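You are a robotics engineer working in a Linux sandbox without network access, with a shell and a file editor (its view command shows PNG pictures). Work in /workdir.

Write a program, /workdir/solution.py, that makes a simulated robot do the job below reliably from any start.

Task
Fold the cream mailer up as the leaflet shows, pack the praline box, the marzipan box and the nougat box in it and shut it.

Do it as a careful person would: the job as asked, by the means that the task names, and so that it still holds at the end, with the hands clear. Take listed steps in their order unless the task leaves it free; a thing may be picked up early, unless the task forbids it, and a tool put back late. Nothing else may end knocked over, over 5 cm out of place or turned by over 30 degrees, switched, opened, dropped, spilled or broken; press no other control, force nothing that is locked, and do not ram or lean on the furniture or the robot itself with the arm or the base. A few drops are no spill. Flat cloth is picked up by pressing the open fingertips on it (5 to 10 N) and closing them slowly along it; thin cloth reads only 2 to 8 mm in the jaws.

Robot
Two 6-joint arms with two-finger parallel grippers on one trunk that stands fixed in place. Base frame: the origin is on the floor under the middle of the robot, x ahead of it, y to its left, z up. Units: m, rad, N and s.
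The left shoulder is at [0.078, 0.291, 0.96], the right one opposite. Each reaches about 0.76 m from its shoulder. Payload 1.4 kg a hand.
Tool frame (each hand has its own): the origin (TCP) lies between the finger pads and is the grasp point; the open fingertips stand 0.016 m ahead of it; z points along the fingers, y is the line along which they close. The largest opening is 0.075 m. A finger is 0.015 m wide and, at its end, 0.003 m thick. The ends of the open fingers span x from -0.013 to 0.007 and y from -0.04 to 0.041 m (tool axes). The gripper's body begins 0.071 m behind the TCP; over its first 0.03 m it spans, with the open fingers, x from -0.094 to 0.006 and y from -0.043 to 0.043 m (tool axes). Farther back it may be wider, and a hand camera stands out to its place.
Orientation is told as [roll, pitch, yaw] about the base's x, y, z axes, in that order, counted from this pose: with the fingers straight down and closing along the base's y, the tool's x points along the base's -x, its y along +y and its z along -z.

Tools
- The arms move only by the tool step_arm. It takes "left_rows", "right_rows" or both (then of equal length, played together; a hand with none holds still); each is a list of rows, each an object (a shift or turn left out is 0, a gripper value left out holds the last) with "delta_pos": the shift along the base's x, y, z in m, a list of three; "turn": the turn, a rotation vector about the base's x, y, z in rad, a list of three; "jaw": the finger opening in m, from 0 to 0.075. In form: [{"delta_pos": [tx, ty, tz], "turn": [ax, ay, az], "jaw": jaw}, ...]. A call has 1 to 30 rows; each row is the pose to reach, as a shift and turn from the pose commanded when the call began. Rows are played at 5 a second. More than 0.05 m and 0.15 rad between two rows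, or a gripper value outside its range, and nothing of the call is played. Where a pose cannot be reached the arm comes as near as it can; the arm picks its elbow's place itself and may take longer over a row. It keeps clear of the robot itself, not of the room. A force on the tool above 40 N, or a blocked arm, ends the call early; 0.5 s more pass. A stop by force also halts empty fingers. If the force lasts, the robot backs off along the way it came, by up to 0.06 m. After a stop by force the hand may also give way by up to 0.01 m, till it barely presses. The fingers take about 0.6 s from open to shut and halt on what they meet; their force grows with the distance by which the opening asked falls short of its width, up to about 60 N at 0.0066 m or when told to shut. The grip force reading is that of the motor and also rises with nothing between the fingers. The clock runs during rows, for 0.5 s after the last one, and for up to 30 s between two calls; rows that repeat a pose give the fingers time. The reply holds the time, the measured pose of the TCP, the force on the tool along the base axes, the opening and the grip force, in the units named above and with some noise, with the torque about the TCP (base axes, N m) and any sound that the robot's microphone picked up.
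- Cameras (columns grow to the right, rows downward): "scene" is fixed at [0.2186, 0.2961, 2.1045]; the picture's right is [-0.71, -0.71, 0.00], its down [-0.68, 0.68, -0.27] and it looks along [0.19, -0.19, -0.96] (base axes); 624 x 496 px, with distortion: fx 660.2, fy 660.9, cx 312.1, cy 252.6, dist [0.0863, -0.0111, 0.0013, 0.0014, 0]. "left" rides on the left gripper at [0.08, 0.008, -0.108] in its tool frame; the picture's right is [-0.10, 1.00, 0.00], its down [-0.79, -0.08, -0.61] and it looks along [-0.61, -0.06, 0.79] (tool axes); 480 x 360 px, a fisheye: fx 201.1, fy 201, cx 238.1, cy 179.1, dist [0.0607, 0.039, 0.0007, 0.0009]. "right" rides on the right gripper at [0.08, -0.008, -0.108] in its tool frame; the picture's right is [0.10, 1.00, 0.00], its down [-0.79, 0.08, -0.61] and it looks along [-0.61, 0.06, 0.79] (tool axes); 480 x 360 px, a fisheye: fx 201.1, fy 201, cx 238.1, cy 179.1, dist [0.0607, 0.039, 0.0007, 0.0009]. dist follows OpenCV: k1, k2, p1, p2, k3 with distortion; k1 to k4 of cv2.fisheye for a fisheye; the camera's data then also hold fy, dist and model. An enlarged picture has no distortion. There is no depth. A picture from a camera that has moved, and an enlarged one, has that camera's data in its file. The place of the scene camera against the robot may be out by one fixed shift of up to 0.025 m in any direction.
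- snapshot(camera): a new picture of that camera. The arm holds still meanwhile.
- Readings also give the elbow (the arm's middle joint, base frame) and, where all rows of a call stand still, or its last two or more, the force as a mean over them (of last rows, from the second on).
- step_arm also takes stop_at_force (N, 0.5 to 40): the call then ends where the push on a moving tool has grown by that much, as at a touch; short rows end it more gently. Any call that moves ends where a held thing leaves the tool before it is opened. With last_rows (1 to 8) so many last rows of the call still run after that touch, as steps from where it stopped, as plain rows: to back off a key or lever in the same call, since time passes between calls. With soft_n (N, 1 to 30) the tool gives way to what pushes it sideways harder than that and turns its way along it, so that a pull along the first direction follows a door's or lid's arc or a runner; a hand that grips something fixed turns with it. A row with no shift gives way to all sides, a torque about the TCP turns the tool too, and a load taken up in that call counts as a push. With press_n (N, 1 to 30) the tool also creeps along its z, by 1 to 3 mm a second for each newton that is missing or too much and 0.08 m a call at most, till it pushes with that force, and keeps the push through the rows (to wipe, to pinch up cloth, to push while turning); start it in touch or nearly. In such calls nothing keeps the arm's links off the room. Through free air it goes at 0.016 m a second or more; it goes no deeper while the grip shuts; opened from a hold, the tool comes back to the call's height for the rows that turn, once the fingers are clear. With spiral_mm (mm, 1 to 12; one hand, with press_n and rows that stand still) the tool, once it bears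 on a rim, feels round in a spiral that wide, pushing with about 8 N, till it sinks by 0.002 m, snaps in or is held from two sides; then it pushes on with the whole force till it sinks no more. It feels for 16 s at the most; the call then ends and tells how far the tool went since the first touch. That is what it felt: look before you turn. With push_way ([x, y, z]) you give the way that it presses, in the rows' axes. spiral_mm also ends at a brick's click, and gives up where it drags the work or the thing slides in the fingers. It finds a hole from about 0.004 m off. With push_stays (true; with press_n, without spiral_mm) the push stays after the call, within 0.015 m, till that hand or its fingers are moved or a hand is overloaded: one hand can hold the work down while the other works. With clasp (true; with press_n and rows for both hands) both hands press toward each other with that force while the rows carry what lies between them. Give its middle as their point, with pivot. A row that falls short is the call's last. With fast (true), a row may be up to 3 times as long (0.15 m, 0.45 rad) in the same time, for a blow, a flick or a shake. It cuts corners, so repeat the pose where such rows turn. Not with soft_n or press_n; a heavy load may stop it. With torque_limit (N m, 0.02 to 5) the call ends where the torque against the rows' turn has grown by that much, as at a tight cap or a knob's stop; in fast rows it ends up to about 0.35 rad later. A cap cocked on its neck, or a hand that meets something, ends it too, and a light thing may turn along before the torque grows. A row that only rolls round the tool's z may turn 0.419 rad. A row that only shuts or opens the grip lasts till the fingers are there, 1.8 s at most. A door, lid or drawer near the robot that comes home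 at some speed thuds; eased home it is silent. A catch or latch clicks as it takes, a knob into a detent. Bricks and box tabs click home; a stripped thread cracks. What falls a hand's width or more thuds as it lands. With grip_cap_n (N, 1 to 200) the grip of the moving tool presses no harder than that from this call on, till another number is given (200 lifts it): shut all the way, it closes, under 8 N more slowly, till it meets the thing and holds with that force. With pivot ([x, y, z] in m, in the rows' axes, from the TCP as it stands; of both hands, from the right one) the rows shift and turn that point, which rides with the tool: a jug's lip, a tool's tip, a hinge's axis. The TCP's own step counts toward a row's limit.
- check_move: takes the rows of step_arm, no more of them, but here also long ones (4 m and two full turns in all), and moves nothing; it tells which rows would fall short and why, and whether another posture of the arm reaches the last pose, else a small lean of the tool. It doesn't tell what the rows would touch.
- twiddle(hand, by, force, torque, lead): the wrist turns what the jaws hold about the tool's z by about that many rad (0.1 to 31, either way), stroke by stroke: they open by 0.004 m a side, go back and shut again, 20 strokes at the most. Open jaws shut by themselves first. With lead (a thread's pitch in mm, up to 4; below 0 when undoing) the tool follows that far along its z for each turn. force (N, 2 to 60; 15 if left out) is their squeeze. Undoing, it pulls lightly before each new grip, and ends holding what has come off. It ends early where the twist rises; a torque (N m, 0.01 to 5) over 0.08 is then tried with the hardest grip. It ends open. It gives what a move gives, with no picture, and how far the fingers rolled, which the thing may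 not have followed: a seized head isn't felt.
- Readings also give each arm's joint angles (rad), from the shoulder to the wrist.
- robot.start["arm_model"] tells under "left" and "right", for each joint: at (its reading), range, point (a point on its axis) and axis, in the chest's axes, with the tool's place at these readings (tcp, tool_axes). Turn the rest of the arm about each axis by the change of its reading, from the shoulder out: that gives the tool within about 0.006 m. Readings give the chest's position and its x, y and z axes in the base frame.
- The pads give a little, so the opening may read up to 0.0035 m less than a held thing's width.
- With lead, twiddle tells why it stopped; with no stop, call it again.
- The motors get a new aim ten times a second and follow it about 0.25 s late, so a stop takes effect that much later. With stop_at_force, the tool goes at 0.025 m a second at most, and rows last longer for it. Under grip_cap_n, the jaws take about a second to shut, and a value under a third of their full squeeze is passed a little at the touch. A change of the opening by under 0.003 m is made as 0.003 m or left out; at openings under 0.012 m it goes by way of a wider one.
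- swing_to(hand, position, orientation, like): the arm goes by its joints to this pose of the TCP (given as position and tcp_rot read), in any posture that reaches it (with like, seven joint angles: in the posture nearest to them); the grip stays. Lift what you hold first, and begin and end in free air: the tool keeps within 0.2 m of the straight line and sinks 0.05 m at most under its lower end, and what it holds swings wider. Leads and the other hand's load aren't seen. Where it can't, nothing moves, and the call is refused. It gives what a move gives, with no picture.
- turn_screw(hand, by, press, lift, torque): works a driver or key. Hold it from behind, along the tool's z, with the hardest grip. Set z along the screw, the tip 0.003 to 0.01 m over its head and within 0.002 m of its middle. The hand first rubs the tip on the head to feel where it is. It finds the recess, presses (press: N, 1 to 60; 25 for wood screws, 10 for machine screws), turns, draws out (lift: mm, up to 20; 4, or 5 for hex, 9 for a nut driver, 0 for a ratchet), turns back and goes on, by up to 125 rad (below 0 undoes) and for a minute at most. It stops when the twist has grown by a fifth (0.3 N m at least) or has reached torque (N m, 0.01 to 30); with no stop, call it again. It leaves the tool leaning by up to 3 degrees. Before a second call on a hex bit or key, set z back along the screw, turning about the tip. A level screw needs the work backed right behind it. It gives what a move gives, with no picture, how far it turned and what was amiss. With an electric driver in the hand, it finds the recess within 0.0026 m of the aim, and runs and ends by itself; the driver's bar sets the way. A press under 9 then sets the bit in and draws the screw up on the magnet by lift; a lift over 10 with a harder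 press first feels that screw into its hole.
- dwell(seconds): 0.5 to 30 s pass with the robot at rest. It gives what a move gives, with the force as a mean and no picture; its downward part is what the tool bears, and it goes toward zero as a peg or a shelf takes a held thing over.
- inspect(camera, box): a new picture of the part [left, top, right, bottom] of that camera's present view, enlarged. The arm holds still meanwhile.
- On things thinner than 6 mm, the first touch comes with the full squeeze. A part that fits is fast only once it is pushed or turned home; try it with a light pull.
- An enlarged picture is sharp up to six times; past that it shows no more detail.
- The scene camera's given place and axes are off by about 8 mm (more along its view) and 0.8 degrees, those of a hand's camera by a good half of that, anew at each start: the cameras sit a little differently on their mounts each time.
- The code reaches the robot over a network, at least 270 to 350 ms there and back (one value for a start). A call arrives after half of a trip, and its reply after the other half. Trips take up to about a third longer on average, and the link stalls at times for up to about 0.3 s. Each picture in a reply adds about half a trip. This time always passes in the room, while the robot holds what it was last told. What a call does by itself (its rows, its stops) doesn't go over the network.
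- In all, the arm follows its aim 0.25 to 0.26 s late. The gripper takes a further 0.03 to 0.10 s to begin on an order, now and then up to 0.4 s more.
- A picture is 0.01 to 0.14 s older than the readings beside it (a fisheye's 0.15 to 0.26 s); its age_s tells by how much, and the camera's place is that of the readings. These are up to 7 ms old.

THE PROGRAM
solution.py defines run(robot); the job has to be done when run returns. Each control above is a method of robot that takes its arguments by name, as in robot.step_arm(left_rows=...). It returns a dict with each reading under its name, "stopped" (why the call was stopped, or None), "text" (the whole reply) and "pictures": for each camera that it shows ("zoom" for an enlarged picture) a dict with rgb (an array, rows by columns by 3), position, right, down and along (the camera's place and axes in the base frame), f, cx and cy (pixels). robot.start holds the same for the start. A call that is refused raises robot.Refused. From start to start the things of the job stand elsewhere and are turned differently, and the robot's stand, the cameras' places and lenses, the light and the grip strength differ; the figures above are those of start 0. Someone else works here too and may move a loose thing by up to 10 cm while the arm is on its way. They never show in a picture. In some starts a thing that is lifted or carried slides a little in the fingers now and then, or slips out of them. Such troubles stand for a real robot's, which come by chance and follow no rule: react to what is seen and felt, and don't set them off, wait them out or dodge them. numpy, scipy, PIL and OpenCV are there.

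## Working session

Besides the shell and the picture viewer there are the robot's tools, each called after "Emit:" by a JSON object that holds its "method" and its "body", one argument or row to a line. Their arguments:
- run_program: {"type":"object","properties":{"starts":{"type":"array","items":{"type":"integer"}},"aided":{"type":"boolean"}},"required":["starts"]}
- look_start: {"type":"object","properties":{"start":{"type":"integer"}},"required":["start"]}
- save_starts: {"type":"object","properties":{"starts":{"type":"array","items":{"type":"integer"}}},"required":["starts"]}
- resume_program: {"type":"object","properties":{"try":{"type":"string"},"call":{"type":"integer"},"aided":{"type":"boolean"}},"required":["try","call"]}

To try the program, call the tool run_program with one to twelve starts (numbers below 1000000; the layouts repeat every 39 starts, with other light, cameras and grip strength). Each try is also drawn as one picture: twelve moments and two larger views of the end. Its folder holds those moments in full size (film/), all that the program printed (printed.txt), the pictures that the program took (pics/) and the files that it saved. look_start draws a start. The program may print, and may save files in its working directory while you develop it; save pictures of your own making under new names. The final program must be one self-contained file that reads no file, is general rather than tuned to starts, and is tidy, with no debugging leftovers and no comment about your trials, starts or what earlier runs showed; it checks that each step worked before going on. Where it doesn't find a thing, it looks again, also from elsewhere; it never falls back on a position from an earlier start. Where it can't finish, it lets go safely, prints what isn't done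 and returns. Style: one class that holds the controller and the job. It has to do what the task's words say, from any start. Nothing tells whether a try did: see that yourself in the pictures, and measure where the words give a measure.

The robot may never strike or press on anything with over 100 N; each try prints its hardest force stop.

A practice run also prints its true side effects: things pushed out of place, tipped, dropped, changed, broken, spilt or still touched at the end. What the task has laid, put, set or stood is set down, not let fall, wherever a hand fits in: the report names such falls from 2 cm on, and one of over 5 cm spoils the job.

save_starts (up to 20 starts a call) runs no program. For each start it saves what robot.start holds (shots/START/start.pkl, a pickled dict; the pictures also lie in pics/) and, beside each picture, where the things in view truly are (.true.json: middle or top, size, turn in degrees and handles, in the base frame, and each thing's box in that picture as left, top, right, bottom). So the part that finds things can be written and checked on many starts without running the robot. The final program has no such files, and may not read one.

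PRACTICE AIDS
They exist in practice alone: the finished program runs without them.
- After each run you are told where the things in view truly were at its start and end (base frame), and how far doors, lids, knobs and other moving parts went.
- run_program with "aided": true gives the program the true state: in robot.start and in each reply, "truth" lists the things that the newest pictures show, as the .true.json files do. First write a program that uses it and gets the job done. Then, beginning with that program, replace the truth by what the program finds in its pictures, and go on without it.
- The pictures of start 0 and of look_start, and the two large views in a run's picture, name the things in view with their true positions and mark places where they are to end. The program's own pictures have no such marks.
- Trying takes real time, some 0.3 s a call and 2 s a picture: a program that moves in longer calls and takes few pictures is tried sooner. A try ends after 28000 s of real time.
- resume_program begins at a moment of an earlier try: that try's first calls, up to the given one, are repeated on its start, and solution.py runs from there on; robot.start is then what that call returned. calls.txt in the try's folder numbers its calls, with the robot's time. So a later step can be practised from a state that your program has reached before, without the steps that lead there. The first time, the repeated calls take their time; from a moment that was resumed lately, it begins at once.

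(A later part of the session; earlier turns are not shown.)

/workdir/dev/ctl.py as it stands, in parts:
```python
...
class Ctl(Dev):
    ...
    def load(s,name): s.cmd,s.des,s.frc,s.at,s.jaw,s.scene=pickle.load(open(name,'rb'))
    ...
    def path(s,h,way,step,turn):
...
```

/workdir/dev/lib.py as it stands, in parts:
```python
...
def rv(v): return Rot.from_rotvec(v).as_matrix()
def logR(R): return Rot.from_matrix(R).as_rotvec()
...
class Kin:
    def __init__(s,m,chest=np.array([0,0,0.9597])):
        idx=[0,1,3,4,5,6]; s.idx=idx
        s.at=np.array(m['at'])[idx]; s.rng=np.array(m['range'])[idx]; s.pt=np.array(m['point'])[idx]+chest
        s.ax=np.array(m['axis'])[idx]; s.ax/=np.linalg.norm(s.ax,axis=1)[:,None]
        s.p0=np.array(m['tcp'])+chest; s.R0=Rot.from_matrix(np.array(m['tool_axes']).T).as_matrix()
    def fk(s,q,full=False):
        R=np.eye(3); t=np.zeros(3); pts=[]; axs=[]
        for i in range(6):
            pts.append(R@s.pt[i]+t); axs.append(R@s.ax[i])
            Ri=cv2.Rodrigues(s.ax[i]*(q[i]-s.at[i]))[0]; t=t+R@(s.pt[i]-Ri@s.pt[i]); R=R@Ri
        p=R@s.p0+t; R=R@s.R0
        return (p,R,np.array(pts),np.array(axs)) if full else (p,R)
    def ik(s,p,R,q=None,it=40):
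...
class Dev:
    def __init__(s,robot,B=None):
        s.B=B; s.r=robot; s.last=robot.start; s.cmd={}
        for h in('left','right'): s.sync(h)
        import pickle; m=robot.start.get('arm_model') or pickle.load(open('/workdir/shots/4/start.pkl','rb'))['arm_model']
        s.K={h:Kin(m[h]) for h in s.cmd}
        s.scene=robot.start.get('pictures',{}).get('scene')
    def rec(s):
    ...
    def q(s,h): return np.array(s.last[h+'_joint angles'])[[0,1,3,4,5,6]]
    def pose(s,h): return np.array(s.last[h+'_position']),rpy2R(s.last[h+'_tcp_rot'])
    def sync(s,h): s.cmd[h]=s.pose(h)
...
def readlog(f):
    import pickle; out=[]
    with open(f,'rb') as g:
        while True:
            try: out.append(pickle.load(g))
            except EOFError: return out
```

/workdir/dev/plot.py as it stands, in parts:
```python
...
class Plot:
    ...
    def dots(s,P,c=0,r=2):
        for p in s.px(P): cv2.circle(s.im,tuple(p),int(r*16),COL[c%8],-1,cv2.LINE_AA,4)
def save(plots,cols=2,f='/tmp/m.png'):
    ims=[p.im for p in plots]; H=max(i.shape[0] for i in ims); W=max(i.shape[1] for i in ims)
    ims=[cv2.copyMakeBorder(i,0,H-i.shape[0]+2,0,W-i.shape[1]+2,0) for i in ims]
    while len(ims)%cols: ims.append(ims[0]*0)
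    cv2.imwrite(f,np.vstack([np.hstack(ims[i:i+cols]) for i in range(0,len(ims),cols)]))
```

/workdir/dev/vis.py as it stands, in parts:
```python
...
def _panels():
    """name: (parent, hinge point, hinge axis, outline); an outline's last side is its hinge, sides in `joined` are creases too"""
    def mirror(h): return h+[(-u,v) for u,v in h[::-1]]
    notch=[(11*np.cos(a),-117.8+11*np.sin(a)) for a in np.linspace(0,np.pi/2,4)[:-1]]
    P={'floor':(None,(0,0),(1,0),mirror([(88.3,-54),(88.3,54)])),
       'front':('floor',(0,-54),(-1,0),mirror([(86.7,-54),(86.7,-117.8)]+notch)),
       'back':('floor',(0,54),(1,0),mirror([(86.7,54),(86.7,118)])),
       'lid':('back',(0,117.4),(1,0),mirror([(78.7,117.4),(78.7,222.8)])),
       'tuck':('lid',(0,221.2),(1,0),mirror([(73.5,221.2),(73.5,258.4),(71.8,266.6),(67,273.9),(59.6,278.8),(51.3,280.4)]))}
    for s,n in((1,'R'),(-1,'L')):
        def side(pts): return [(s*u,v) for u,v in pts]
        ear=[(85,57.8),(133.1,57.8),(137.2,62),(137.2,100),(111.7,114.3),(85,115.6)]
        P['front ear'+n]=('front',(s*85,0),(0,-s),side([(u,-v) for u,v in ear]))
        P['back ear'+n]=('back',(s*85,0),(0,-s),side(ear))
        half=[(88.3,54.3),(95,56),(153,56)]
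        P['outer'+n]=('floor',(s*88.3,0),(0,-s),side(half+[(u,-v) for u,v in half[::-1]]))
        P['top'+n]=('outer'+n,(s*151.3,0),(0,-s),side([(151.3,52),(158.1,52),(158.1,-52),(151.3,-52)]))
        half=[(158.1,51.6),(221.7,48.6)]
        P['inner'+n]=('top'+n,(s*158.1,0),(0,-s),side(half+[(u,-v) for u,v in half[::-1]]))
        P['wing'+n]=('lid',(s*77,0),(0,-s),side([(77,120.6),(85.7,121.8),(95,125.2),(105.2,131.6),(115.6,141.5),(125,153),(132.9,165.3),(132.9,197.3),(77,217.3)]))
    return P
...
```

```bash
cd /workdir && cat > /tmp/c.py <<'E'
import sys; sys.path.insert(0,'/workdir/dev')
from lib import *
import pickle
from scipy.optimize import least_squares
D=pickle.load(open('/workdir/dev/cal.pkl','rb')); M=pickle.load(open('/tmp/mount.pkl','rb'))
TIP=np.array([0,0,.016])
def grav(K,q):
    p,R,pts,axs=K.fk(q,True)
    com=[(pts[1]+pts[2])/2,(pts[2]+pts[3])/2,(pts[3]+pts[4])/2,pts[5],p+R@[-0.03,0,-0.11]]; m=[1.4,1.0,0.45,0.4,0.75]; first=[1,2,3,4,5]
    return np.array([sum(np.cross(com[i]-pts[j],[0,0,-9.81*m[i]])@axs[j] for i in range(5) if first[i]>=j) for j in range(6)])
for key,d in D.items():
    K=Kin(d['model']); m=M[key[1]]; Rm=Rot.from_matrix(np.c_[m[3:6],m[6:9],m[9:12]]).as_matrix(); pm=m[:3]
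    Rt=rv(d['mount'][:3])@Rm; pt=pm+d['mount'][3:]; S=[]
    for r in d['rows']:
        R=r['read'][1]@Rm.T; p=r['read'][0]-R@pm; q,_=K.ik(p,R,r['q']); R1=r['true'][1]@Rt.T; p1=r['true'][0]-R1@pt
        qc,_=K.ik(*r['cmd'],q)
        S.append((q,p1+R1@TIP,R1,grav(K,q),p+R@TIP))
    tau=np.array([s[3] for s in S])
    print(key,'raw err',np.mean([s[1]-s[4] for s in S],0)*1000,'tau',tau.mean(0).round(2),tau.std(0).round(2))
    def res(x):
        out=[]
        for q,p1,R1,t,_ in S:
            p,R=K.fk(q+x[:6]+x[15:21]*t+x[21:27]*np.tanh(t/0.08)); B=rv(x[9:12]); c=np.array([0.1,0.3 if key[1]=='left' else -.3,0.92])
            Rq=B@R@rv(x[12:15]); out.append(np.r_[(B@(p+R@TIP-c)+c+x[6:9]-p1)/0.0007,logR(Rq@R1.T)/0.003])
        return np.array(out)
    for name,sd in (('dq',[.05]*6+[1e-6]*6+[.006]*3+[1e-6]*12),('dq+shift',[.05]*6+[.01]*3+[1e-6]*3+[.006]*3+[1e-6]*12),('dq+sag',[.05]*6+[1e-3]*3+[1e-6]*3+[.006]*3+[.003]*3+[.03]*3+[1e-6]*6),('dq+sag+play',[.05]*6+[1e-3]*3+[1e-6]*3+[.006]*3+[.003]*3+[.03]*3+[1e-6]*3+[.01]*3),('all',[.05]*6+[.01]*3+[.02]*3+[.006]*3+[.003]*3+[.03]*3+[1e-6]*3+[.01]*3)):
        sd=np.array(sd); o=least_squares(lambda y:np.r_[res(y*sd).ravel(),y],np.zeros(27)); x=o.x*sd; r=res(x)
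        f=lambda v:' '.join(f'{a*1000:.0f}' for a in v)
        print(f'  {name:12s}',(r.std(0)*np.r_[[.7]*3,[3]*3]).round(1),'dq',f(x[:6]),'|sh',f(x[6:9]),'|tilt',f(x[9:12]),'|m',f(x[12:15]),'|sag',(x[15:21]*1000).round(1),'|play',f(x[24:]))
E
python3 /tmp/c.py
```

```text
(4, 'left') raw err [0.994  6.9921 0.3125] tau [ 0.    9.07  4.82  0.28 -0.02 -0.  ] [0.   1.92 0.34 0.26 0.14 0.03]
  dq           [1.2 1.4 1.1 7.1 4.2 4. ] dq -9 12 -22 40 13 -6 |sh 0 0 0 |tilt 0 -0 -0 |m -2 1 -5 |sag [ 0.  0.  0.  0. -0.  0.] |play 0 0 0
  dq+shift     [1.1 0.8 1.1 7.  2.6 4. ] dq 1 9 8 16 14 7 |sh 6 1 6 |tilt 0 -0 0 |m -2 -0 -2 |sag [-0.  0.  0.  0.  0.  0.] |play 0 0 0
  dq+sag       [0.9 1.  1.  5.8 3.2 3.9] dq -4 -12 8 32 14 4 |sh 4 -0 0 |tilt 0 -0 -0 |m -2 1 -0 |sag [-0.   1.4 -2.6 14.   0.7 19.3] |play -0 0 0
  dq+sag+play  [0.9 1.  1.  5.3 3.3 3.8] dq -3 -11 7 32 14 3 |sh 4 -0 0 |tilt 0 -0 0 |m -2 1 -2 |sag [ -0.    1.4  -2.7  14.7 -31.8   2.6] |play -0 6 2
  all          [0.9 1.  0.8 3.3 3.  3.6] dq -0 18 9 28 6 7 |sh 6 1 2 |tilt -6 -23 -0 |m -2 2 -2 |sag [ 0.   0.6 -2.4 11.3 14.6 -0.5] |play 0 0 -0
(4, 'right') raw err [-0.7974 -4.1313 -0.3292] tau [ 0.   10.78  5.01  0.31  0.02 -0.01] [0.   1.85 0.38 0.31 0.13 0.03]
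  dq           [1.9 1.6 1.8 5.6 3.7 4. ] dq -6 -7 15 -1 0 24 |sh -0 -0 0 |tilt -0 -0 0 |m 0 2 5 |sag [-0.  0.  0.  0.  0.  0.] |play 0 0 0
  dq+shift     [1.1 1.5 1.  5.9 3.3 4. ] dq 3 16 10 -21 1 34 |sh 1 -5 9 |tilt -0 -0 0 |m 1 2 3 |sag [-0.  0.  0.  0.  0.  0.] |play 0 0 0
  dq+sag       [1.  1.7 0.8 3.4 2.8 2.9] dq 1 -28 20 -5 3 36 |sh 1 -3 1 |tilt -0 -0 0 |m -0 4 -0 |sag [-0.   2.2 -1.9 13.3 13.5 64.5] |play 0 0 0
  dq+sag+play  [1.  1.7 0.8 3.3 2.7 2.8] dq 1 -28 21 -4 2 37 |sh 1 -3 1 |tilt -0 -0 0 |m -1 4 -1 |sag [-0.   2.2 -2.4 10.3 -8.1  7. ] |play 2 4 8
  all          [0.8 1.6 0.5 3.4 2.  2.5] dq 2 -3 18 -10 -10 40 |sh 2 -5 4 |tilt -7 -11 1 |m -0 3 0 |sag [ 0.   0.7 -1.2  5.8 -3.2  2.6] |play 2 4 3
(23, 'left') raw err [-0.9153  2.4173  2.3089] tau [ 0.    9.19  4.91  0.36  0.02 -0.01] [0.   1.8  0.33 0.27 0.13 0.02]
  dq           [2.2 1.4 1.2 6.8 3.1 4.1] dq 1 2 -16 24 3 -81 |sh 0 -0 0 |tilt 0 -0 0 |m -3 0 3 |sag [-0.  0.  0.  0.  0.  0.] |play 0 0 0
  dq+shift     [1.2 1.3 0.9 6.3 2.5 4.2] dq -9 9 3 0 3 -93 |sh -0 -6 7 |tilt 0 -0 0 |m 0 -0 1 |sag [-0.  0.  0.  0.  0.  0.] |play 0 0 0
  dq+sag       [1.  1.2 0.8 5.1 2.7 4. ] dq -9 -19 8 13 3 -92 |sh 0 -5 1 |tilt 0 -0 0 |m -1 1 2 |sag [-0.   1.5 -1.8 12.9 14.1 28.4] |play -0 0 0
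  dq+sag+play  [1.1 1.2 0.8 4.6 2.6 3.9] dq -8 -18 8 13 3 -91 |sh 0 -5 1 |tilt 0 -0 0 |m -1 1 1 |sag [  0.    1.5  -2.   12.9 -18.    2.6] |play -0 6 4
  all          [1.  1.3 0.6 2.5 2.4 3.7] dq -8 14 3 8 -4 -95 |sh -0 -6 4 |tilt -1 -21 2 |m -0 2 -1 |sag [ 0.   0.7 -1.5 11.2 13.9 -1. ] |play 1 2 0
(23, 'right') raw err [-4.8706  7.1104  5.5836] tau [ 0.   11.64  5.32  0.45  0.03 -0.01] [0.   1.27 0.31 0.29 0.12 0.02]
  dq           [2.3 2.6 2.1 5.1 4.3 4.3] dq 16 -47 73 -74 4 43 |sh -0 -0 -0 |tilt -0 -0 0 |m 2 -4 9 |sag [ 0.  0.  0. -0.  0.  0.] |play -0 0 0
  dq+shift     [0.8 1.4 0.8 3.7 1.7 3. ] dq 4 12 -0 -69 3 40 |sh -15 -5 7 |tilt -0 -0 0 |m 6 1 -0 |sag [0. 0. 0. 0. 0. 0.] |play 0 0 0
  dq+sag       [0.8 1.6 0.6 3.1 2.7 2.7] dq 10 -49 28 -59 4 43 |sh -9 -4 -2 |tilt -0 -0 0 |m 6 2 3 |sag [ 0.   2.3 -0.9  4.5  8.9 37.2] |play -0 -0 0
  dq+sag+play  [0.8 1.6 0.6 3.4 2.7 2.4] dq 11 -49 28 -57 4 44 |sh -9 -4 -2 |tilt -0 -0 0 |m 6 1 3 |sag [ 0.   2.2 -0.8  5.8 21.2  3.9] |play -3 -2 6
  all          [0.7 1.5 0.5 2.9 1.7 2.4] dq 3 -13 9 -61 -2 39 |sh -14 -4 3 |tilt -5 -3 1 |m 6 2 3 |sag [-0.   1.  -1.4  6.2 14.7  0.4] |play -1 -2 3
```

```bash
cd /workdir && python3 - <<'E'
s=open('/tmp/c.py').read()
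s=s.replace("        S.append((q,p1+R1@TIP,R1,grav(K,q),p+R@TIP))","""        if S:
            p0,Q0=K.fk(S[-1][0]); q0,_=K.ik(p+(p0-p)*.15,rv(.15*logR(Q0@R.T))@R,q); dirn=np.tanh((q-q0)/0.004)
        else: dirn=np.zeros(6)
        S.append((q,p1+R1@TIP,R1,grav(K,q),p+R@TIP,dirn))""")
s=s.replace("for q,p1,R1,t,_ in S","for q,p1,R1,t,_,dn in S").replace("x[21:27]*np.tanh(t/0.08)","x[21:27]*dn")
a=s.index("    for name,sd in"); b=s.index("        sd=np.array(sd)")
s=s[:a]+"    for name,sd in (('base',[.05]*6+[.01]*3+[.02]*3+[.006]*3+[1e-6]*12),('base+dir',[.05]*6+[.01]*3+[.02]*3+[.006]*3+[1e-6]*6+[.005]*6),('sag+dir',[.05]*6+[.01]*3+[1e-6]*3+[.006]*3+[.003]*3+[.03]*3+[.005]*6),('all',[.05]*6+[.01]*3+[.02]*3+[.006]*3+[.003]*3+[.03]*3+[.005]*6)):\n"+s[b:]
s=s.replace("'|play',f(x[24:])","'|dir',(x[21:]*1000).round(1)").replace("print(key,'raw err'","print(key)#")
open('/tmp/c2.py','w').write(s)
E
python3 /tmp/c2.py
```

```text
(4, 'left')
  base         [1.1 1.  0.8 4.9 2.6 3.7] dq 0 23 3 24 5 7 |sh 6 1 4 |tilt -3 -19 -0 |m -2 -0 -3 |sag [-0.  0.  0.  0.  0. -0.] |dir [-0. -0.  0. -0. -0.  0.]
  base+dir     [0.8 0.9 0.7 5.3 2.5 2.5] dq 0 28 -6 28 6 3 |sh 5 1 3 |tilt -4 -20 -0 |m -2 1 -6 |sag [ 0.  0.  0.  0.  0. -0.] |dir [-2.1  0.1  0.9 -0.9 -1.6 -0.1]
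  sag+dir      [0.8 0.8 1.  5.9 2.9 2.5] dq -1 -10 5 31 14 3 |sh 5 1 1 |tilt 0 -0 -0 |m -2 1 -3 |sag [-0.   1.4 -2.1 11.7 -0.8 19.1] |dir [-2.5  0.4  1.1  0.4 -0.4 -0.5]
  all          [0.7 0.9 0.7 4.  2.8 2.5] dq -1 21 1 31 7 4 |sh 5 1 2 |tilt -6 -21 -0 |m -2 2 -4 |sag [ 0.   0.6 -2.1 11.3 10.1 -1.3] |dir [-1.9  0.2  0.8 -0.  -1.1 -0.1]
(4, 'right')
  base         [0.9 1.6 0.6 5.3 2.4 2.6] dq 3 -2 17 -15 -14 38 |sh 3 -5 6 |tilt -15 -7 1 |m 1 2 4 |sag [-0. -0.  0.  0.  0.  0.] |dir [-0. -0.  0. -0. -0.  0.]
  base+dir     [0.9 1.6 0.5 5.1 2.5 2.4] dq 4 6 15 -14 -14 39 |sh 3 -5 6 |tilt -11 -12 1 |m 1 2 2 |sag [ 0.  0.  0.  0.  0. -0.] |dir [-0.4 -0.3  0.5 -0.3 -2.   0.6]
  sag+dir      [0.9 1.6 0.8 4.  2.6 2.7] dq 3 -17 15 -10 2 36 |sh 1 -4 3 |tilt -0 -0 0 |m 0 3 2 |sag [ 0.   1.6 -1.2 16.  11.  60.8] |dir [-0.6  1.2  1.3  2.2 -0.9  0.3]
  all          [0.7 1.6 0.5 3.8 2.1 2.2] dq 3 2 14 -14 -11 37 |sh 2 -5 4 |tilt -7 -12 1 |m 1 3 3 |sag [-0.   0.5 -0.5 12.9 15.5 14.8] |dir [-0.5  0.4  1.1  2.6 -0.9  0.5]
(23, 'left')
  base         [1.3 1.3 0.7 4.6 2.2 3.8] dq -8 24 -1 5 -5 -94 |sh -0 -5 6 |tilt 1 -18 2 |m -0 0 -1 |sag [-0.  0.  0.  0.  0.  0.] |dir [-0. -0.  0. -0. -0. -0.]
  base+dir     [1.  1.1 0.6 4.6 2.4 2.3] dq -8 31 -10 8 -4 -100 |sh -2 -5 6 |tilt -1 -19 2 |m -0 0 -6 |sag [-0.  0.  0.  0.  0.  0.] |dir [-2.5 -1.  -0.6 -2.2 -2.3 -0.7]
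  sag+dir      [0.7 1.2 0.7 5.3 2.6 2.2] dq -11 -3 -6 7 3 -99 |sh -2 -6 4 |tilt 0 -0 0 |m -0 1 -3 |sag [-0.   1.   0.2 10.3  8.7 17.1] |dir [-2.7 -1.1 -0.2 -0.8 -0.8 -1.2]
  all          [0.8 1.2 0.5 3.2 2.6 2.3] dq -9 22 -7 10 -3 -99 |sh -2 -5 4 |tilt -2 -20 2 |m -0 2 -5 |sag [ 0.   0.6 -1.  10.7 14.8  3.4] |dir [-2.3 -0.6 -0.2 -0.9 -1.4 -0.4]
(23, 'right')
  base         [0.7 1.5 0.5 3.5 1.5 2.7] dq 2 6 1 -67 -4 40 |sh -15 -5 6 |tilt -8 -3 1 |m 6 2 2 |sag [-0.  0.  0.  0.  0.  0.] |dir [-0. -0.  0. -0.  0.  0.]
  base+dir     [0.5 1.3 0.5 3.3 1.5 1.9] dq 2 9 -4 -66 -4 39 |sh -15 -6 7 |tilt -8 -2 1 |m 6 1 3 |sag [-0.  0.  0.  0.  0.  0.] |dir [-1.9  0.1 -0.1 -2.  -0.9 -0.2]
  sag+dir      [0.5 1.3 0.6 2.9 1.7 1.9] dq 4 -7 -1 -62 3 37 |sh -15 -5 4 |tilt -0 -0 0 |m 6 2 3 |sag [ 0.   1.  -0.2  2.8  8.6 27.2] |dir [-1.8 -0.2  0.2 -1.6 -0.3 -0.2]
  all          [0.5 1.3 0.5 2.9 1.6 1.7] dq 3 -4 2 -62 -3 38 |sh -15 -5 4 |tilt -5 -4 1 |m 6 2 4 |sag [ 0.   0.8 -0.7  1.9  8.7 16.7] |dir [-1.8 -0.1  0.1 -1.7 -0.3 -0. ]
```

```bash
cd /workdir
cat > /tmp/d.py <<'E'
import sys; sys.path.insert(0,'/workdir/dev')
from lib import *
import pickle, glob
from plot import *
m=pickle.load(open('/workdir/shots/4/start.pkl','rb'))['arm_model']
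A=[]
for f in sorted(glob.glob('/workdir/runs/01[0-4]*start4/log.pkl'))+glob.glob('/workdir/runs/009*/log.pkl'):
    for L,cmd in readlog(f):
        for h in('left','right'):
            if h+'_position' not in L or L.get('stopped'): continue
            K=Kin(m[h]); q=np.array(L[h+'_joint angles'])[K.idx]; qc,e=K.ik(*cmd[h],q); p,R,pts,axs=K.fk(q,True)
            tau=np.cross(axs,p-pts)@L[h+'_ft_force']+axs@L[h+'_wrist_torque']
            if e<1e-3: A.append(np.r_[qc-q,-tau])
A=np.array(A); P=[]
for j in range(6):
    d,t=A[:,j],A[:,6+j]; k=(d@t)/(d@d); print(j,k,np.std(t-k*d),np.abs(d).max())
    a=np.abs(d).max()*1100; b=np.abs(t).max()*1.1; p=Plot(-a,a,-b,b,400,300,gx=20,gy=1 if j<3 else .2,title=str(j)); p.dots(np.c_[d*1000,t]); P.append(p)
save(P,3)
E
python3 /tmp/d.py
```

```text
0 56.23880334124314 0.27314002786771274 0.03499441112543822
1 62.24840814545436 0.6736657636886134 0.06073751166137498
2 50.17049906186095 0.5610657221729213 0.028901799374451365
3 13.551662692265255 0.47048013427684565 0.13286733218468183
4 11.554963764410488 0.13006689327676837 0.1286604928146391
5 8.546925933176588 0.06589756623161079 0.05302795626770751
```

View /tmp/m.png

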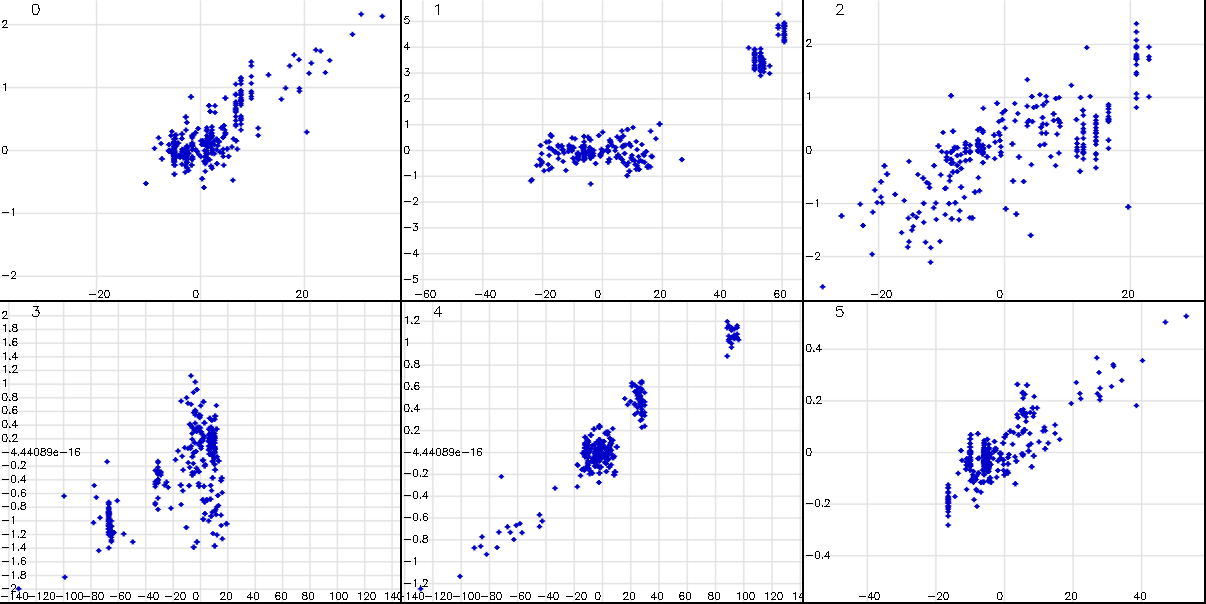

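```bash
cd /workdir && cat > dev/job.py <<'E'
"""Fold the mailer as its leaflet shows, pack the three treat boxes and shut it."""
import cv2
import numpy as np
from scipy.spatial.transform import Rotation

HANDS = ("left", "right")
TABLE = 0.72
UP = np.array([0.0, 0.0, 1.0])
TIP = np.array([0.0, 0.0, 0.016])
DOWNWARD = np.diag([-1.0, 1.0, -1.0])
JOINTS = [0, 1, 3, 4, 5, 6]
STIFFNESS = np.array([80.0, 80.0, 80.0, 12.0, 10.0, 10.0])
FRICTION_LAG = np.array([5.0, 11.0, 6.0, 7.0, 9.0, 8.0]) * 1e-3
UNSEEN_GIVE = np.array([0.0, 0.0, 0.0, 0.01, 0.01, 0.01])
HALF_CARD = 0.0015


def turn(vector):
    return cv2.Rodrigues(np.asarray(vector, float))[0]


def turn_of(matrix):
    return Rotation.from_matrix(matrix).as_rotvec()


def unit(vector):
    return vector / np.linalg.norm(vector, axis=-1, keepdims=True)


def sind(angle):
    return np.sin(np.radians(angle))


def cosd(angle):
    return np.cos(np.radians(angle))


def make_panels():
    """The blank in mm, u to the right and v toward the lid: parent, hinge point, hinge axis, outline."""
    def whole(half):
        return half + [(-u, v) for u, v in half[::-1]]

    notch = [(11 * cosd(a), -117.8 + 11 * sind(a)) for a in (0, 30, 60)]
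    tuck = [(73.5, 221.2), (73.5, 258.4), (71.8, 266.6), (67, 273.9), (59.6, 278.8), (51.3, 280.4)]
    ear = [(85, 57.8), (133.1, 57.8), (137.2, 62), (137.2, 100), (111.7, 114.3), (85, 115.6)]
    outer = [(88.3, 54.3), (95, 56), (153, 56), (153, -56), (95, -56), (88.3, -54.3)]
    top = [(151.3, 52), (158.1, 52), (158.1, -52), (151.3, -52)]
    inner = [(158.1, 51.6), (221.7, 48.6), (221.7, -48.6), (158.1, -51.6)]
    wing = [(77, 120.6), (85.7, 121.8), (95, 125.2), (105.2, 131.6), (115.6, 141.5), (125, 153),
            (132.9, 165.3), (132.9, 197.3), (77, 217.3)]
    panels = {
        "floor": (None, (0, 0), (1, 0), whole([(88.3, -54), (88.3, 54)])),
        "front": ("floor", (0, -54), (-1, 0), whole([(86.7, -54), (86.7, -117.8)] + notch)),
        "back": ("floor", (0, 54), (1, 0), whole([(86.7, 54), (86.7, 118)])),
        "lid": ("back", (0, 117.4), (1, 0), whole([(78.7, 117.4), (78.7, 222.8)])),
        "tuck": ("lid", (0, 221.2), (1, 0), whole(tuck)),
    }
    for s, side in ((1, "right"), (-1, "left")):
        for name, parent, hinge, outline, flip in (
                ("front ear", "front", 85, ear, -1), ("back ear", "back", 85, ear, 1),
                ("outer", "floor", 88.3, outer, 1), ("top", side + " outer", 151.3, top, 1),
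                ("inner", side + " top", 158.1, inner, 1), ("wing", "lid", 77, wing, 1)):
            panels[side + " " + name] = (parent, (s * hinge, 0), (0, -s), [(s * u, flip * v) for u, v in outline])
    return panels


def raster(outlines, holes=()):
    mask = np.zeros((860, 920), np.uint8)
    for value, shapes in ((1, outlines), (0, holes)):
        for shape in shapes:
            cv2.fillPoly(mask, [np.int32((np.array(shape) + [230, 130]) * 32)], value, shift=4)
    return mask


def covered(mask, uv, *index):
    row = np.clip(np.rint(uv[..., 1] * 2000 + 260), 0, 859).astype(int)
    col = np.clip(np.rint(uv[..., 0] * 2000 + 460), 0, 919).astype(int)
    return mask[index + (row, col)] > 0


def make_edges():
    """Points along the cut edges: panel, place, direction along the edge and direction out of the card."""
    found = []
    for k, outline in [(k, PANELS[name][3]) for k, name in enumerate(NAMES)] + [(0, slot) for slot in SLOTS]:
        corners = np.array(outline, float) / 1000
        for a, b in zip(corners, np.roll(corners, -1, 0)):
            along, count = unit(b - a), round(np.linalg.norm(b - a) / 0.0035)
            for i in range(count):
                point = a + (b - a) * (i + 0.5) / count
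                for out in (along[::-1] * (1, -1), along[::-1] * (-1, 1)):
                    if covered(BLANK, point - 0.0012 * out) and not covered(BLANK, point + 0.0009 * out):
                        found.append((k, *point, 0, *along, 0, *out, 0))
    found = np.array(found)
    return found[:, 0].astype(int), found[:, 1:4], found[:, 4:7], found[:, 7:10]


PANELS = make_panels()
NAMES = list(PANELS)
SLOTS = [[(a * u, b * v) for u, v in ((80.6, 17), (85.6, 17), (85.6, 40.2), (80.6, 40.2))]
         for a in (1, -1) for b in (1, -1)]
MASKS = np.array([raster([PANELS[name][3]]) for name in NAMES])
BLANK = raster([PANELS[name][3] for name in NAMES], SLOTS)
EDGE_PANEL, EDGE_POINT, EDGE_ALONG, EDGE_OUT = make_edges()

# What is estimated: each arm's errors (joint offsets, shift and tilt of its base, twist of its camera),
# the mailer's place on the table and the angle of each crease.
ARM = {"left": slice(0, 15), "right": slice(15, 30)}
ARM_SPREAD = np.array([0.012, 0.02, 0.02, 0.05, 0.02, 0.06] + [0.007] * 3 + [0.012] * 3 + [0.004] * 3)
PLACE = slice(30, 33)
FOLD = slice(33, 33 + len(NAMES))


def project(view, points):
    local = (points - view["place"]) @ view["axes"]
    x, y, z = np.moveaxis(local, -1, 0)
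    k = view.get("dist")
    if view.get("model") == "fisheye":
        r = np.hypot(x, y) + 1e-12
        t = np.arctan2(r, z)
        gain = t * (1 + k[0] * t ** 2 + k[1] * t ** 4 + k[2] * t ** 6 + k[3] * t ** 8) / r
        x, y = x * gain, y * gain
    else:
        x, y = x / np.maximum(z, 1e-3), y / np.maximum(z, 1e-3)
        if k is not None:
            r2 = np.minimum(x * x + y * y, 2.0)
            gain = 1 + k[0] * r2 + k[1] * r2 ** 2 + k[4] * r2 ** 3
            x, y = (x * gain + 2 * k[2] * x * y + k[3] * (r2 + 2 * x * x),
                    y * gain + k[2] * (r2 + 2 * y * y) + 2 * k[3] * x * y)
    return np.stack([view["f"] * x + view["cx"], view.get("fy", view["f"]) * y + view["cy"]], -1)


def sample(image, pixels):
    grid = np.ascontiguousarray(pixels, np.float32).reshape(len(pixels), -1, 2)
    values = cv2.remap(image, grid, None, cv2.INTER_LINEAR, borderMode=cv2.BORDER_REPLICATE)
    return values.reshape(pixels.shape[:-1] + image.shape[2:])


class GiveUp(Exception):
    pass


class MailerJob:
    def __init__(self, robot):
        self.robot = robot
        self.reading = robot.start
        self.state = np.zeros(FOLD.stop)
        self.cov = np.diag(np.r_[ARM_SPREAD, ARM_SPREAD, 1.0, 1.0, 1.0, np.full(len(NAMES), 1e-4)] ** 2)
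        self.chain, self.mount, self.lens, self.joints = {}, {}, {}, {}
        self.sent, self.goal = {}, {}
        for hand in HANDS:
            self.learn_arm(hand)
            self.resync(hand)

    # ---- the arms ----

    def learn_arm(self, hand):
        start = self.robot.start
        model, picture = start["arm_model"][hand], start["pictures"][hand]
        chest = np.array(start["chest position"])
        self.chain[hand] = dict(
            at=np.array(model["at"])[JOINTS], limits=np.array(model["range"])[JOINTS],
            points=np.array(model["point"])[JOINTS] + chest, axes=unit(np.array(model["axis"])[JOINTS]),
            tcp=np.array(model["tcp"]) + chest, tool=turn(turn_of(np.array(model["tool_axes"]).T)))
        place, axes = self.read_pose(hand)
        camera = np.c_[picture["right"], picture["down"], picture["along"]]
        self.mount[hand] = self.lens[hand] = (axes.T @ (picture["position"] - place), turn(turn_of(axes.T @ camera)))

    def read_pose(self, hand):
        axes = Rotation.from_euler("xyz", self.reading[hand + "_tcp_rot"]).as_matrix() @ DOWNWARD
        return np.array(self.reading[hand + "_position"]), axes

    def read_joints(self, hand):
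        guess = np.array(self.reading[hand + "_joint angles"])[JOINTS]
        return self.inverse(hand, *self.read_pose(hand), guess)[0]

    def forward(self, hand, q):
        chain = self.chain[hand]
        rot, shift, points, axes = np.eye(3), np.zeros(3), [], []
        for point, axis, angle in zip(chain["points"], chain["axes"], q - chain["at"]):
            points.append(rot @ point + shift)
            axes.append(rot @ axis)
            rot = rot @ turn(axis * angle)
            shift = points[-1] - rot @ point
        return rot @ chain["tcp"] + shift, rot @ chain["tool"], np.array(points), np.array(axes)

    def inverse(self, hand, place, axes, q):
        limits = self.chain[hand]["limits"]
        for _ in range(40):
            here, rot, points, hinges = self.forward(hand, q)
            error = np.r_[place - here, 0.2 * cv2.Rodrigues(axes @ rot.T)[0].ravel()]
            if np.abs(error).max() < 1e-5:
                break
            jac = np.r_[np.cross(hinges, here - points).T, 0.2 * hinges.T]
            step = jac.T @ np.linalg.solve(jac @ jac.T + 1e-5 * np.eye(6), error)
            q = np.clip(q + step * min(1, 0.4 / np.abs(step).max()), limits[:, 0] - 0.1, limits[:, 1] + 0.1)
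        return q, np.linalg.norm(error)

    def sag(self, hand, q):
        """How far the wrist hangs under the hand's weight without its motors telling."""
        place, axes, points, hinges = self.forward(hand, q)
        return UNSEEN_GIVE * (np.cross(hinges, place + axes @ (-0.03, 0, -0.12) - points) @ (-11 * UP))

    def true_pose(self, hand, q, state=None):
        errors = (self.state if state is None else state)[ARM[hand]]
        place, axes = self.forward(hand, q + errors[:6] + self.sag(hand, q))[:2]
        base, tilt = self.chain[hand]["points"][0], turn(errors[9:12])
        return base + tilt @ (place - base) + errors[6:9], tilt @ axes

    def joints_for(self, hand, place, axes, guess):
        """The readings at which the tool truly has this pose, and whether the arm gets there."""
        errors, limits = self.state[ARM[hand]], self.chain[hand]["limits"]
        base, tilt = self.chain[hand]["points"][0], turn(errors[9:12])
        q, miss = self.inverse(hand, base + tilt.T @ (place - errors[6:9] - base), tilt.T @ axes, guess + errors[:6])
        q = q - errors[:6] - self.sag(hand, q)
        return q, miss < 1e-3 and (q > limits[:, 0] + 0.02).all() and (q < limits[:, 1] - 0.02).all()

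    def resync(self, hand):
        self.joints[hand] = self.read_joints(hand)
        self.sent[hand] = self.read_pose(hand)
        place, axes = self.true_pose(hand, self.joints[hand])
        self.goal[hand] = dict(point=place + axes @ TIP, axes=axes, at=TIP, jaw=self.reading[hand + "_width"],
                               force=np.zeros(3), torque=np.zeros(3))

    # ---- seeing ----

    def frames(self, state=None):
        """Rotation and shift that carry each panel from the flat drawing to where it is."""
        state = self.state if state is None else state
        x, y, yaw = state[PLACE]
        rots, shifts = [turn(UP * yaw)], [np.array([x, y, TABLE + HALF_CARD])]
        for name, angle in zip(NAMES[1:], state[FOLD][1:]):
            parent, hinge, axis, _ = PANELS[name]
            k, hinge, fold = NAMES.index(parent), np.r_[hinge, 0] / 1000, turn(np.r_[axis, 0] * angle)
            rots.append(rots[k] @ fold)
            shifts.append(shifts[k] + rots[k] @ (hinge - fold @ hinge))
        return np.array(rots), np.array(shifts)

    def make_view(self, camera, picture):
        view = dict(picture, hand=camera if camera in HANDS else None, place=np.array(picture["position"]),
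                    axes=turn(turn_of(np.c_[picture["right"], picture["down"], picture["along"]])))
        view["smooth"] = cv2.GaussianBlur(picture["rgb"].astype(np.float32), (0, 0), 0.7)
        if view["hand"]:
            axes = view["axes"] @ self.mount[camera][1].T
            view["q"] = self.inverse(camera, view["place"] - axes @ self.mount[camera][0], axes, self.joints[camera])[0]
            view["jaw"] = self.reading[camera + "_width"]
            self.aim_view(view, self.state, np.zeros(6))
        return view

    def aim_view(self, view, state, wobble):
        """Put the camera where the estimate has it; the wobble is this one picture's own small error."""
        hand = view["hand"]
        place, axes = self.true_pose(hand, view["q"], state)
        tip = place + axes @ TIP + wobble[3:]
        axes = turn(wobble[:3]) @ axes @ turn(state[ARM[hand]][12:])
        view["tip"], view["tool"] = tip, axes
        view["place"], view["axes"] = tip + axes @ (self.lens[hand][0] - TIP), axes @ self.lens[hand][1]

    def top_view(self, view, height, pitch):
        """The picture as a map of the level plane at this height, and where the map is seen."""
        xs, ys = np.arange(0.06, 0.86, pitch), np.arange(-0.56, 0.72, pitch)
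        points = np.stack(np.broadcast_arrays(xs[None], ys[:, None], height), -1)
        pixels, rays = project(view, points), unit(points - view["place"])
        rows, cols = view["rgb"].shape[:2]
        seen = (rays @ view["axes"][:, 2] > 0.35) & (rays[..., 2] < -0.3)
        seen &= (pixels > 1).all(-1) & (pixels < (cols - 2, rows - 2)).all(-1)
        return sample(view["smooth"], pixels), seen, points

    def search_blank(self, view):
        """Best match of the blank's outline with the pale card on the wood: score and place."""
        pitch, size = 0.005, 65
        colour, seen, points = self.top_view(view, TABLE, pitch)
        pale = np.log((colour[..., 2] + 6) / (colour[..., 0] + 6))
        seen &= colour.max(-1) > 60
        if seen.sum() < 2000:
            return 0.0, np.zeros(3)
        low, high = np.percentile(pale[seen], (20, 85))
        middle = low + max(0.5 * (high - low), 0.3)
        evidence = np.float32(np.clip((pale - middle) / 0.15, -1, 1) * seen)
        evidence = cv2.copyMakeBorder(evidence, size, size, size, size, cv2.BORDER_CONSTANT)
        offsets = np.stack(np.meshgrid(*[np.arange(-size, size + 1) * pitch] * 2), -1)
        best = (0.0, np.zeros(3))
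        for yaw in np.radians(np.arange(-180, 180, 4)):
            card = np.uint8(covered(BLANK, offsets @ turn(UP * yaw)[:2, :2]))
            around = cv2.dilate(card, np.ones((11, 11))) - card
            rim = card - cv2.erode(card, np.ones((11, 11)))
            inside = cv2.matchTemplate(evidence, np.float32(card + 2 * rim) / (card + 2 * rim).sum(), cv2.TM_CCORR)
            outside = cv2.matchTemplate(evidence, np.float32(around) / around.sum(), cv2.TM_CCORR)
            score = np.maximum(inside, 0) * np.maximum(-outside, 0)
            row, col = np.unravel_index(score.argmax(), score.shape)
            if score[row, col] > best[0]:
                best = (float(score[row, col]), np.r_[points[row, col, :2], yaw])
        return best
E
cat > /tmp/e.py <<'E'
import sys; sys.path.insert(0,'/workdir/dev')
from job import *
import pickle, time, types, glob
np.set_printoptions(precision=3,suppress=True,linewidth=170)
L=pickle.load(open('/workdir/dev/layouts.pkl','rb')); t=time.time()
for s in range(39):
    st=pickle.load(open(f'/workdir/shots/{s}/start.pkl','rb')); J=MailerJob(types.SimpleNamespace(start=st)); m=L[s]['cream mailer']; o=''
    for cam in('scene','left','right'):
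        sc,p=J.search_blank(J.make_view(cam,st['pictures'][cam])); e=np.linalg.norm(p[:2]-m['centre'][:2])*1000; a=(np.degrees(p[2])-m['yaw']+180)%360-180
        o+=f' | {sc:.2f} {e:4.0f} {a:4.0f}'+('*' if e>50 or abs(a)>12 else ' ')
    print(s,o,end='\n' if s%2 else '      ')
print(time.time()-t)
E
python3 /tmp/e.py
```

```text
Traceback (most recent call last):
  File "/tmp/e.py", line 9, in <module>
    sc,p=J.search_blank(J.make_view(cam,st['pictures'][cam])); e=np.linalg.norm(p[:2]-m['centre'][:2])*1000; a=(np.degrees(p[2])-m['yaw']+180)%360-180
         ~~~~~~~~~~~~~~^^^^^^^^^^^^^^^^^^^^^^^^^^^^^^^^^^^^^^
  File "/workdir/dev/job.py", line 286, in search_blank
    inside = cv2.matchTemplate(evidence, np.float32(card + 2 * rim) / (card + 2 * rim).sum(), cv2.TM_CCORR)
cv2.error: OpenCV(4.12.0) /io/opencv/modules/imgproc/src/templmatch.cpp:1168: error: (-215:Assertion failed) (depth == CV_8U || depth == CV_32F) && type == _templ.type() && _img.dims() <= 2 in function 'matchTemplate'
```

```bash
cd /workdir && python3 - <<'E'
s=open('dev/job.py').read()
s=s.replace("np.float32(card + 2 * rim) / (card + 2 * rim).sum()","np.float32((card + 2 * rim) / (card + 2 * rim).sum())").replace("np.float32(around) / around.sum()","np.float32(around / around.sum())")
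open('dev/job.py','w').write(s)
E
python3 /tmp/e.py
```

```text
0  | 0.43   31    1  | 0.20   58 -119* | 0.31   61    1*      1  | 0.31   11   -2  | 0.34   37   -2  | 0.66    7    2 
2  | 0.81   33    1  | 0.53   17    1  | 0.09   26 -119*      3  | 0.66    8    0  | 0.47   10    0  | 0.43   21   -4 
4  | 0.65   36   -1  | 0.43   22   -1  | 0.51   15    3       5  | 0.38   28    0  | 0.44   24    0  | 0.22   31    0 
6  | 0.64   21    0  | 0.15   67   92* | 0.25   93    8*      7  | 0.53   13    2  | 0.55   17   -2  | 0.34   34   -2 
8  | 0.45   12    0  | 0.46   12    4  | 0.57   16   -4       9  | 0.36   19    0  | 0.53    1    0  | 0.25   23   -4 
10  | 0.18   35   -4  | 0.46   15    0  | 0.28   19   -4       11  | 0.44   19   -2  | 0.28   20   -2  | 0.15   31  -58*
12  | 0.48   16    0  | 0.44   12    0  | 0.47    5    4       13  | 0.75    1   -1  | 0.59   19   -1  | 0.57   26    3 
14  | 0.54   29   -2  | 0.69   15    2  | 0.52   29    2       15  | 0.31   16   -2  | 0.58   30    2  | 0.09  445   58*
16  | 0.48   10   -2  | 0.20   26   -2  | 0.20   11   -2       17  | 0.13   22    1  | 0.39    7    1  | 0.08   96  125*
18  | 0.71   11    0  | 0.58    4    0  | 0.10   84  124*      19  | 0.53   37    2  | 0.27   20   -2  | 0.33   78    6*
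20  | 0.47   34   -2  | 0.55   15   -2  | 0.19   27 -110*      21  | 0.74   22    0  | 0.38   13    0  | 0.61   14    0 
22  | 0.21   28    2  | 0.41   16    2  | 0.17   65   -2*      23  | 0.41   32    0  | 0.63    7    4  | 0.29   31    0 
24  | 0.43   21   -2  | 0.53   20   -2  | 0.33   28   -2       25  | 0.78   14    0  | 0.68   18    0  | 0.43   17   -4 
26  | 0.41   16   -2  | 0.28    7    2  | 0.19   27   -2       27  | 0.30   16    3  | 0.45    5   -1  | 0.23   20   -1 
28  | 0.18   34   -1  | 0.55   12   -1  | 0.52    7    3       29  | 0.53   22    0  | 0.61   17    4  | 0.54   13    4 
30  | 0.44   17   -1  | 0.56   11   -1  | 0.30   97    3*      31  | 0.50   25   -1  | 0.46    7    3  | 0.20   80   -1*
32  | 0.54   30    0  | 0.50   12    0  | 0.60    9    4       33  | 0.43   23    1  | 0.49   12    1  | 0.38   12   -3 
34  | 0.44   33   -1  | 0.14   36  179* | 0.19   55 -121*      35  | 0.52   19    1  | 0.40   27   -3  | 0.66    4    1 
36  | 0.60   34    1  | 0.37   15    1  | 0.55   21    1       37  | 0.52   28    0  | 0.48   24   -4  | 0.05   96 -140*
38  | 0.85   12    1  | 0.65   17   -3  | 0.18   21    1       24.593961477279663
```

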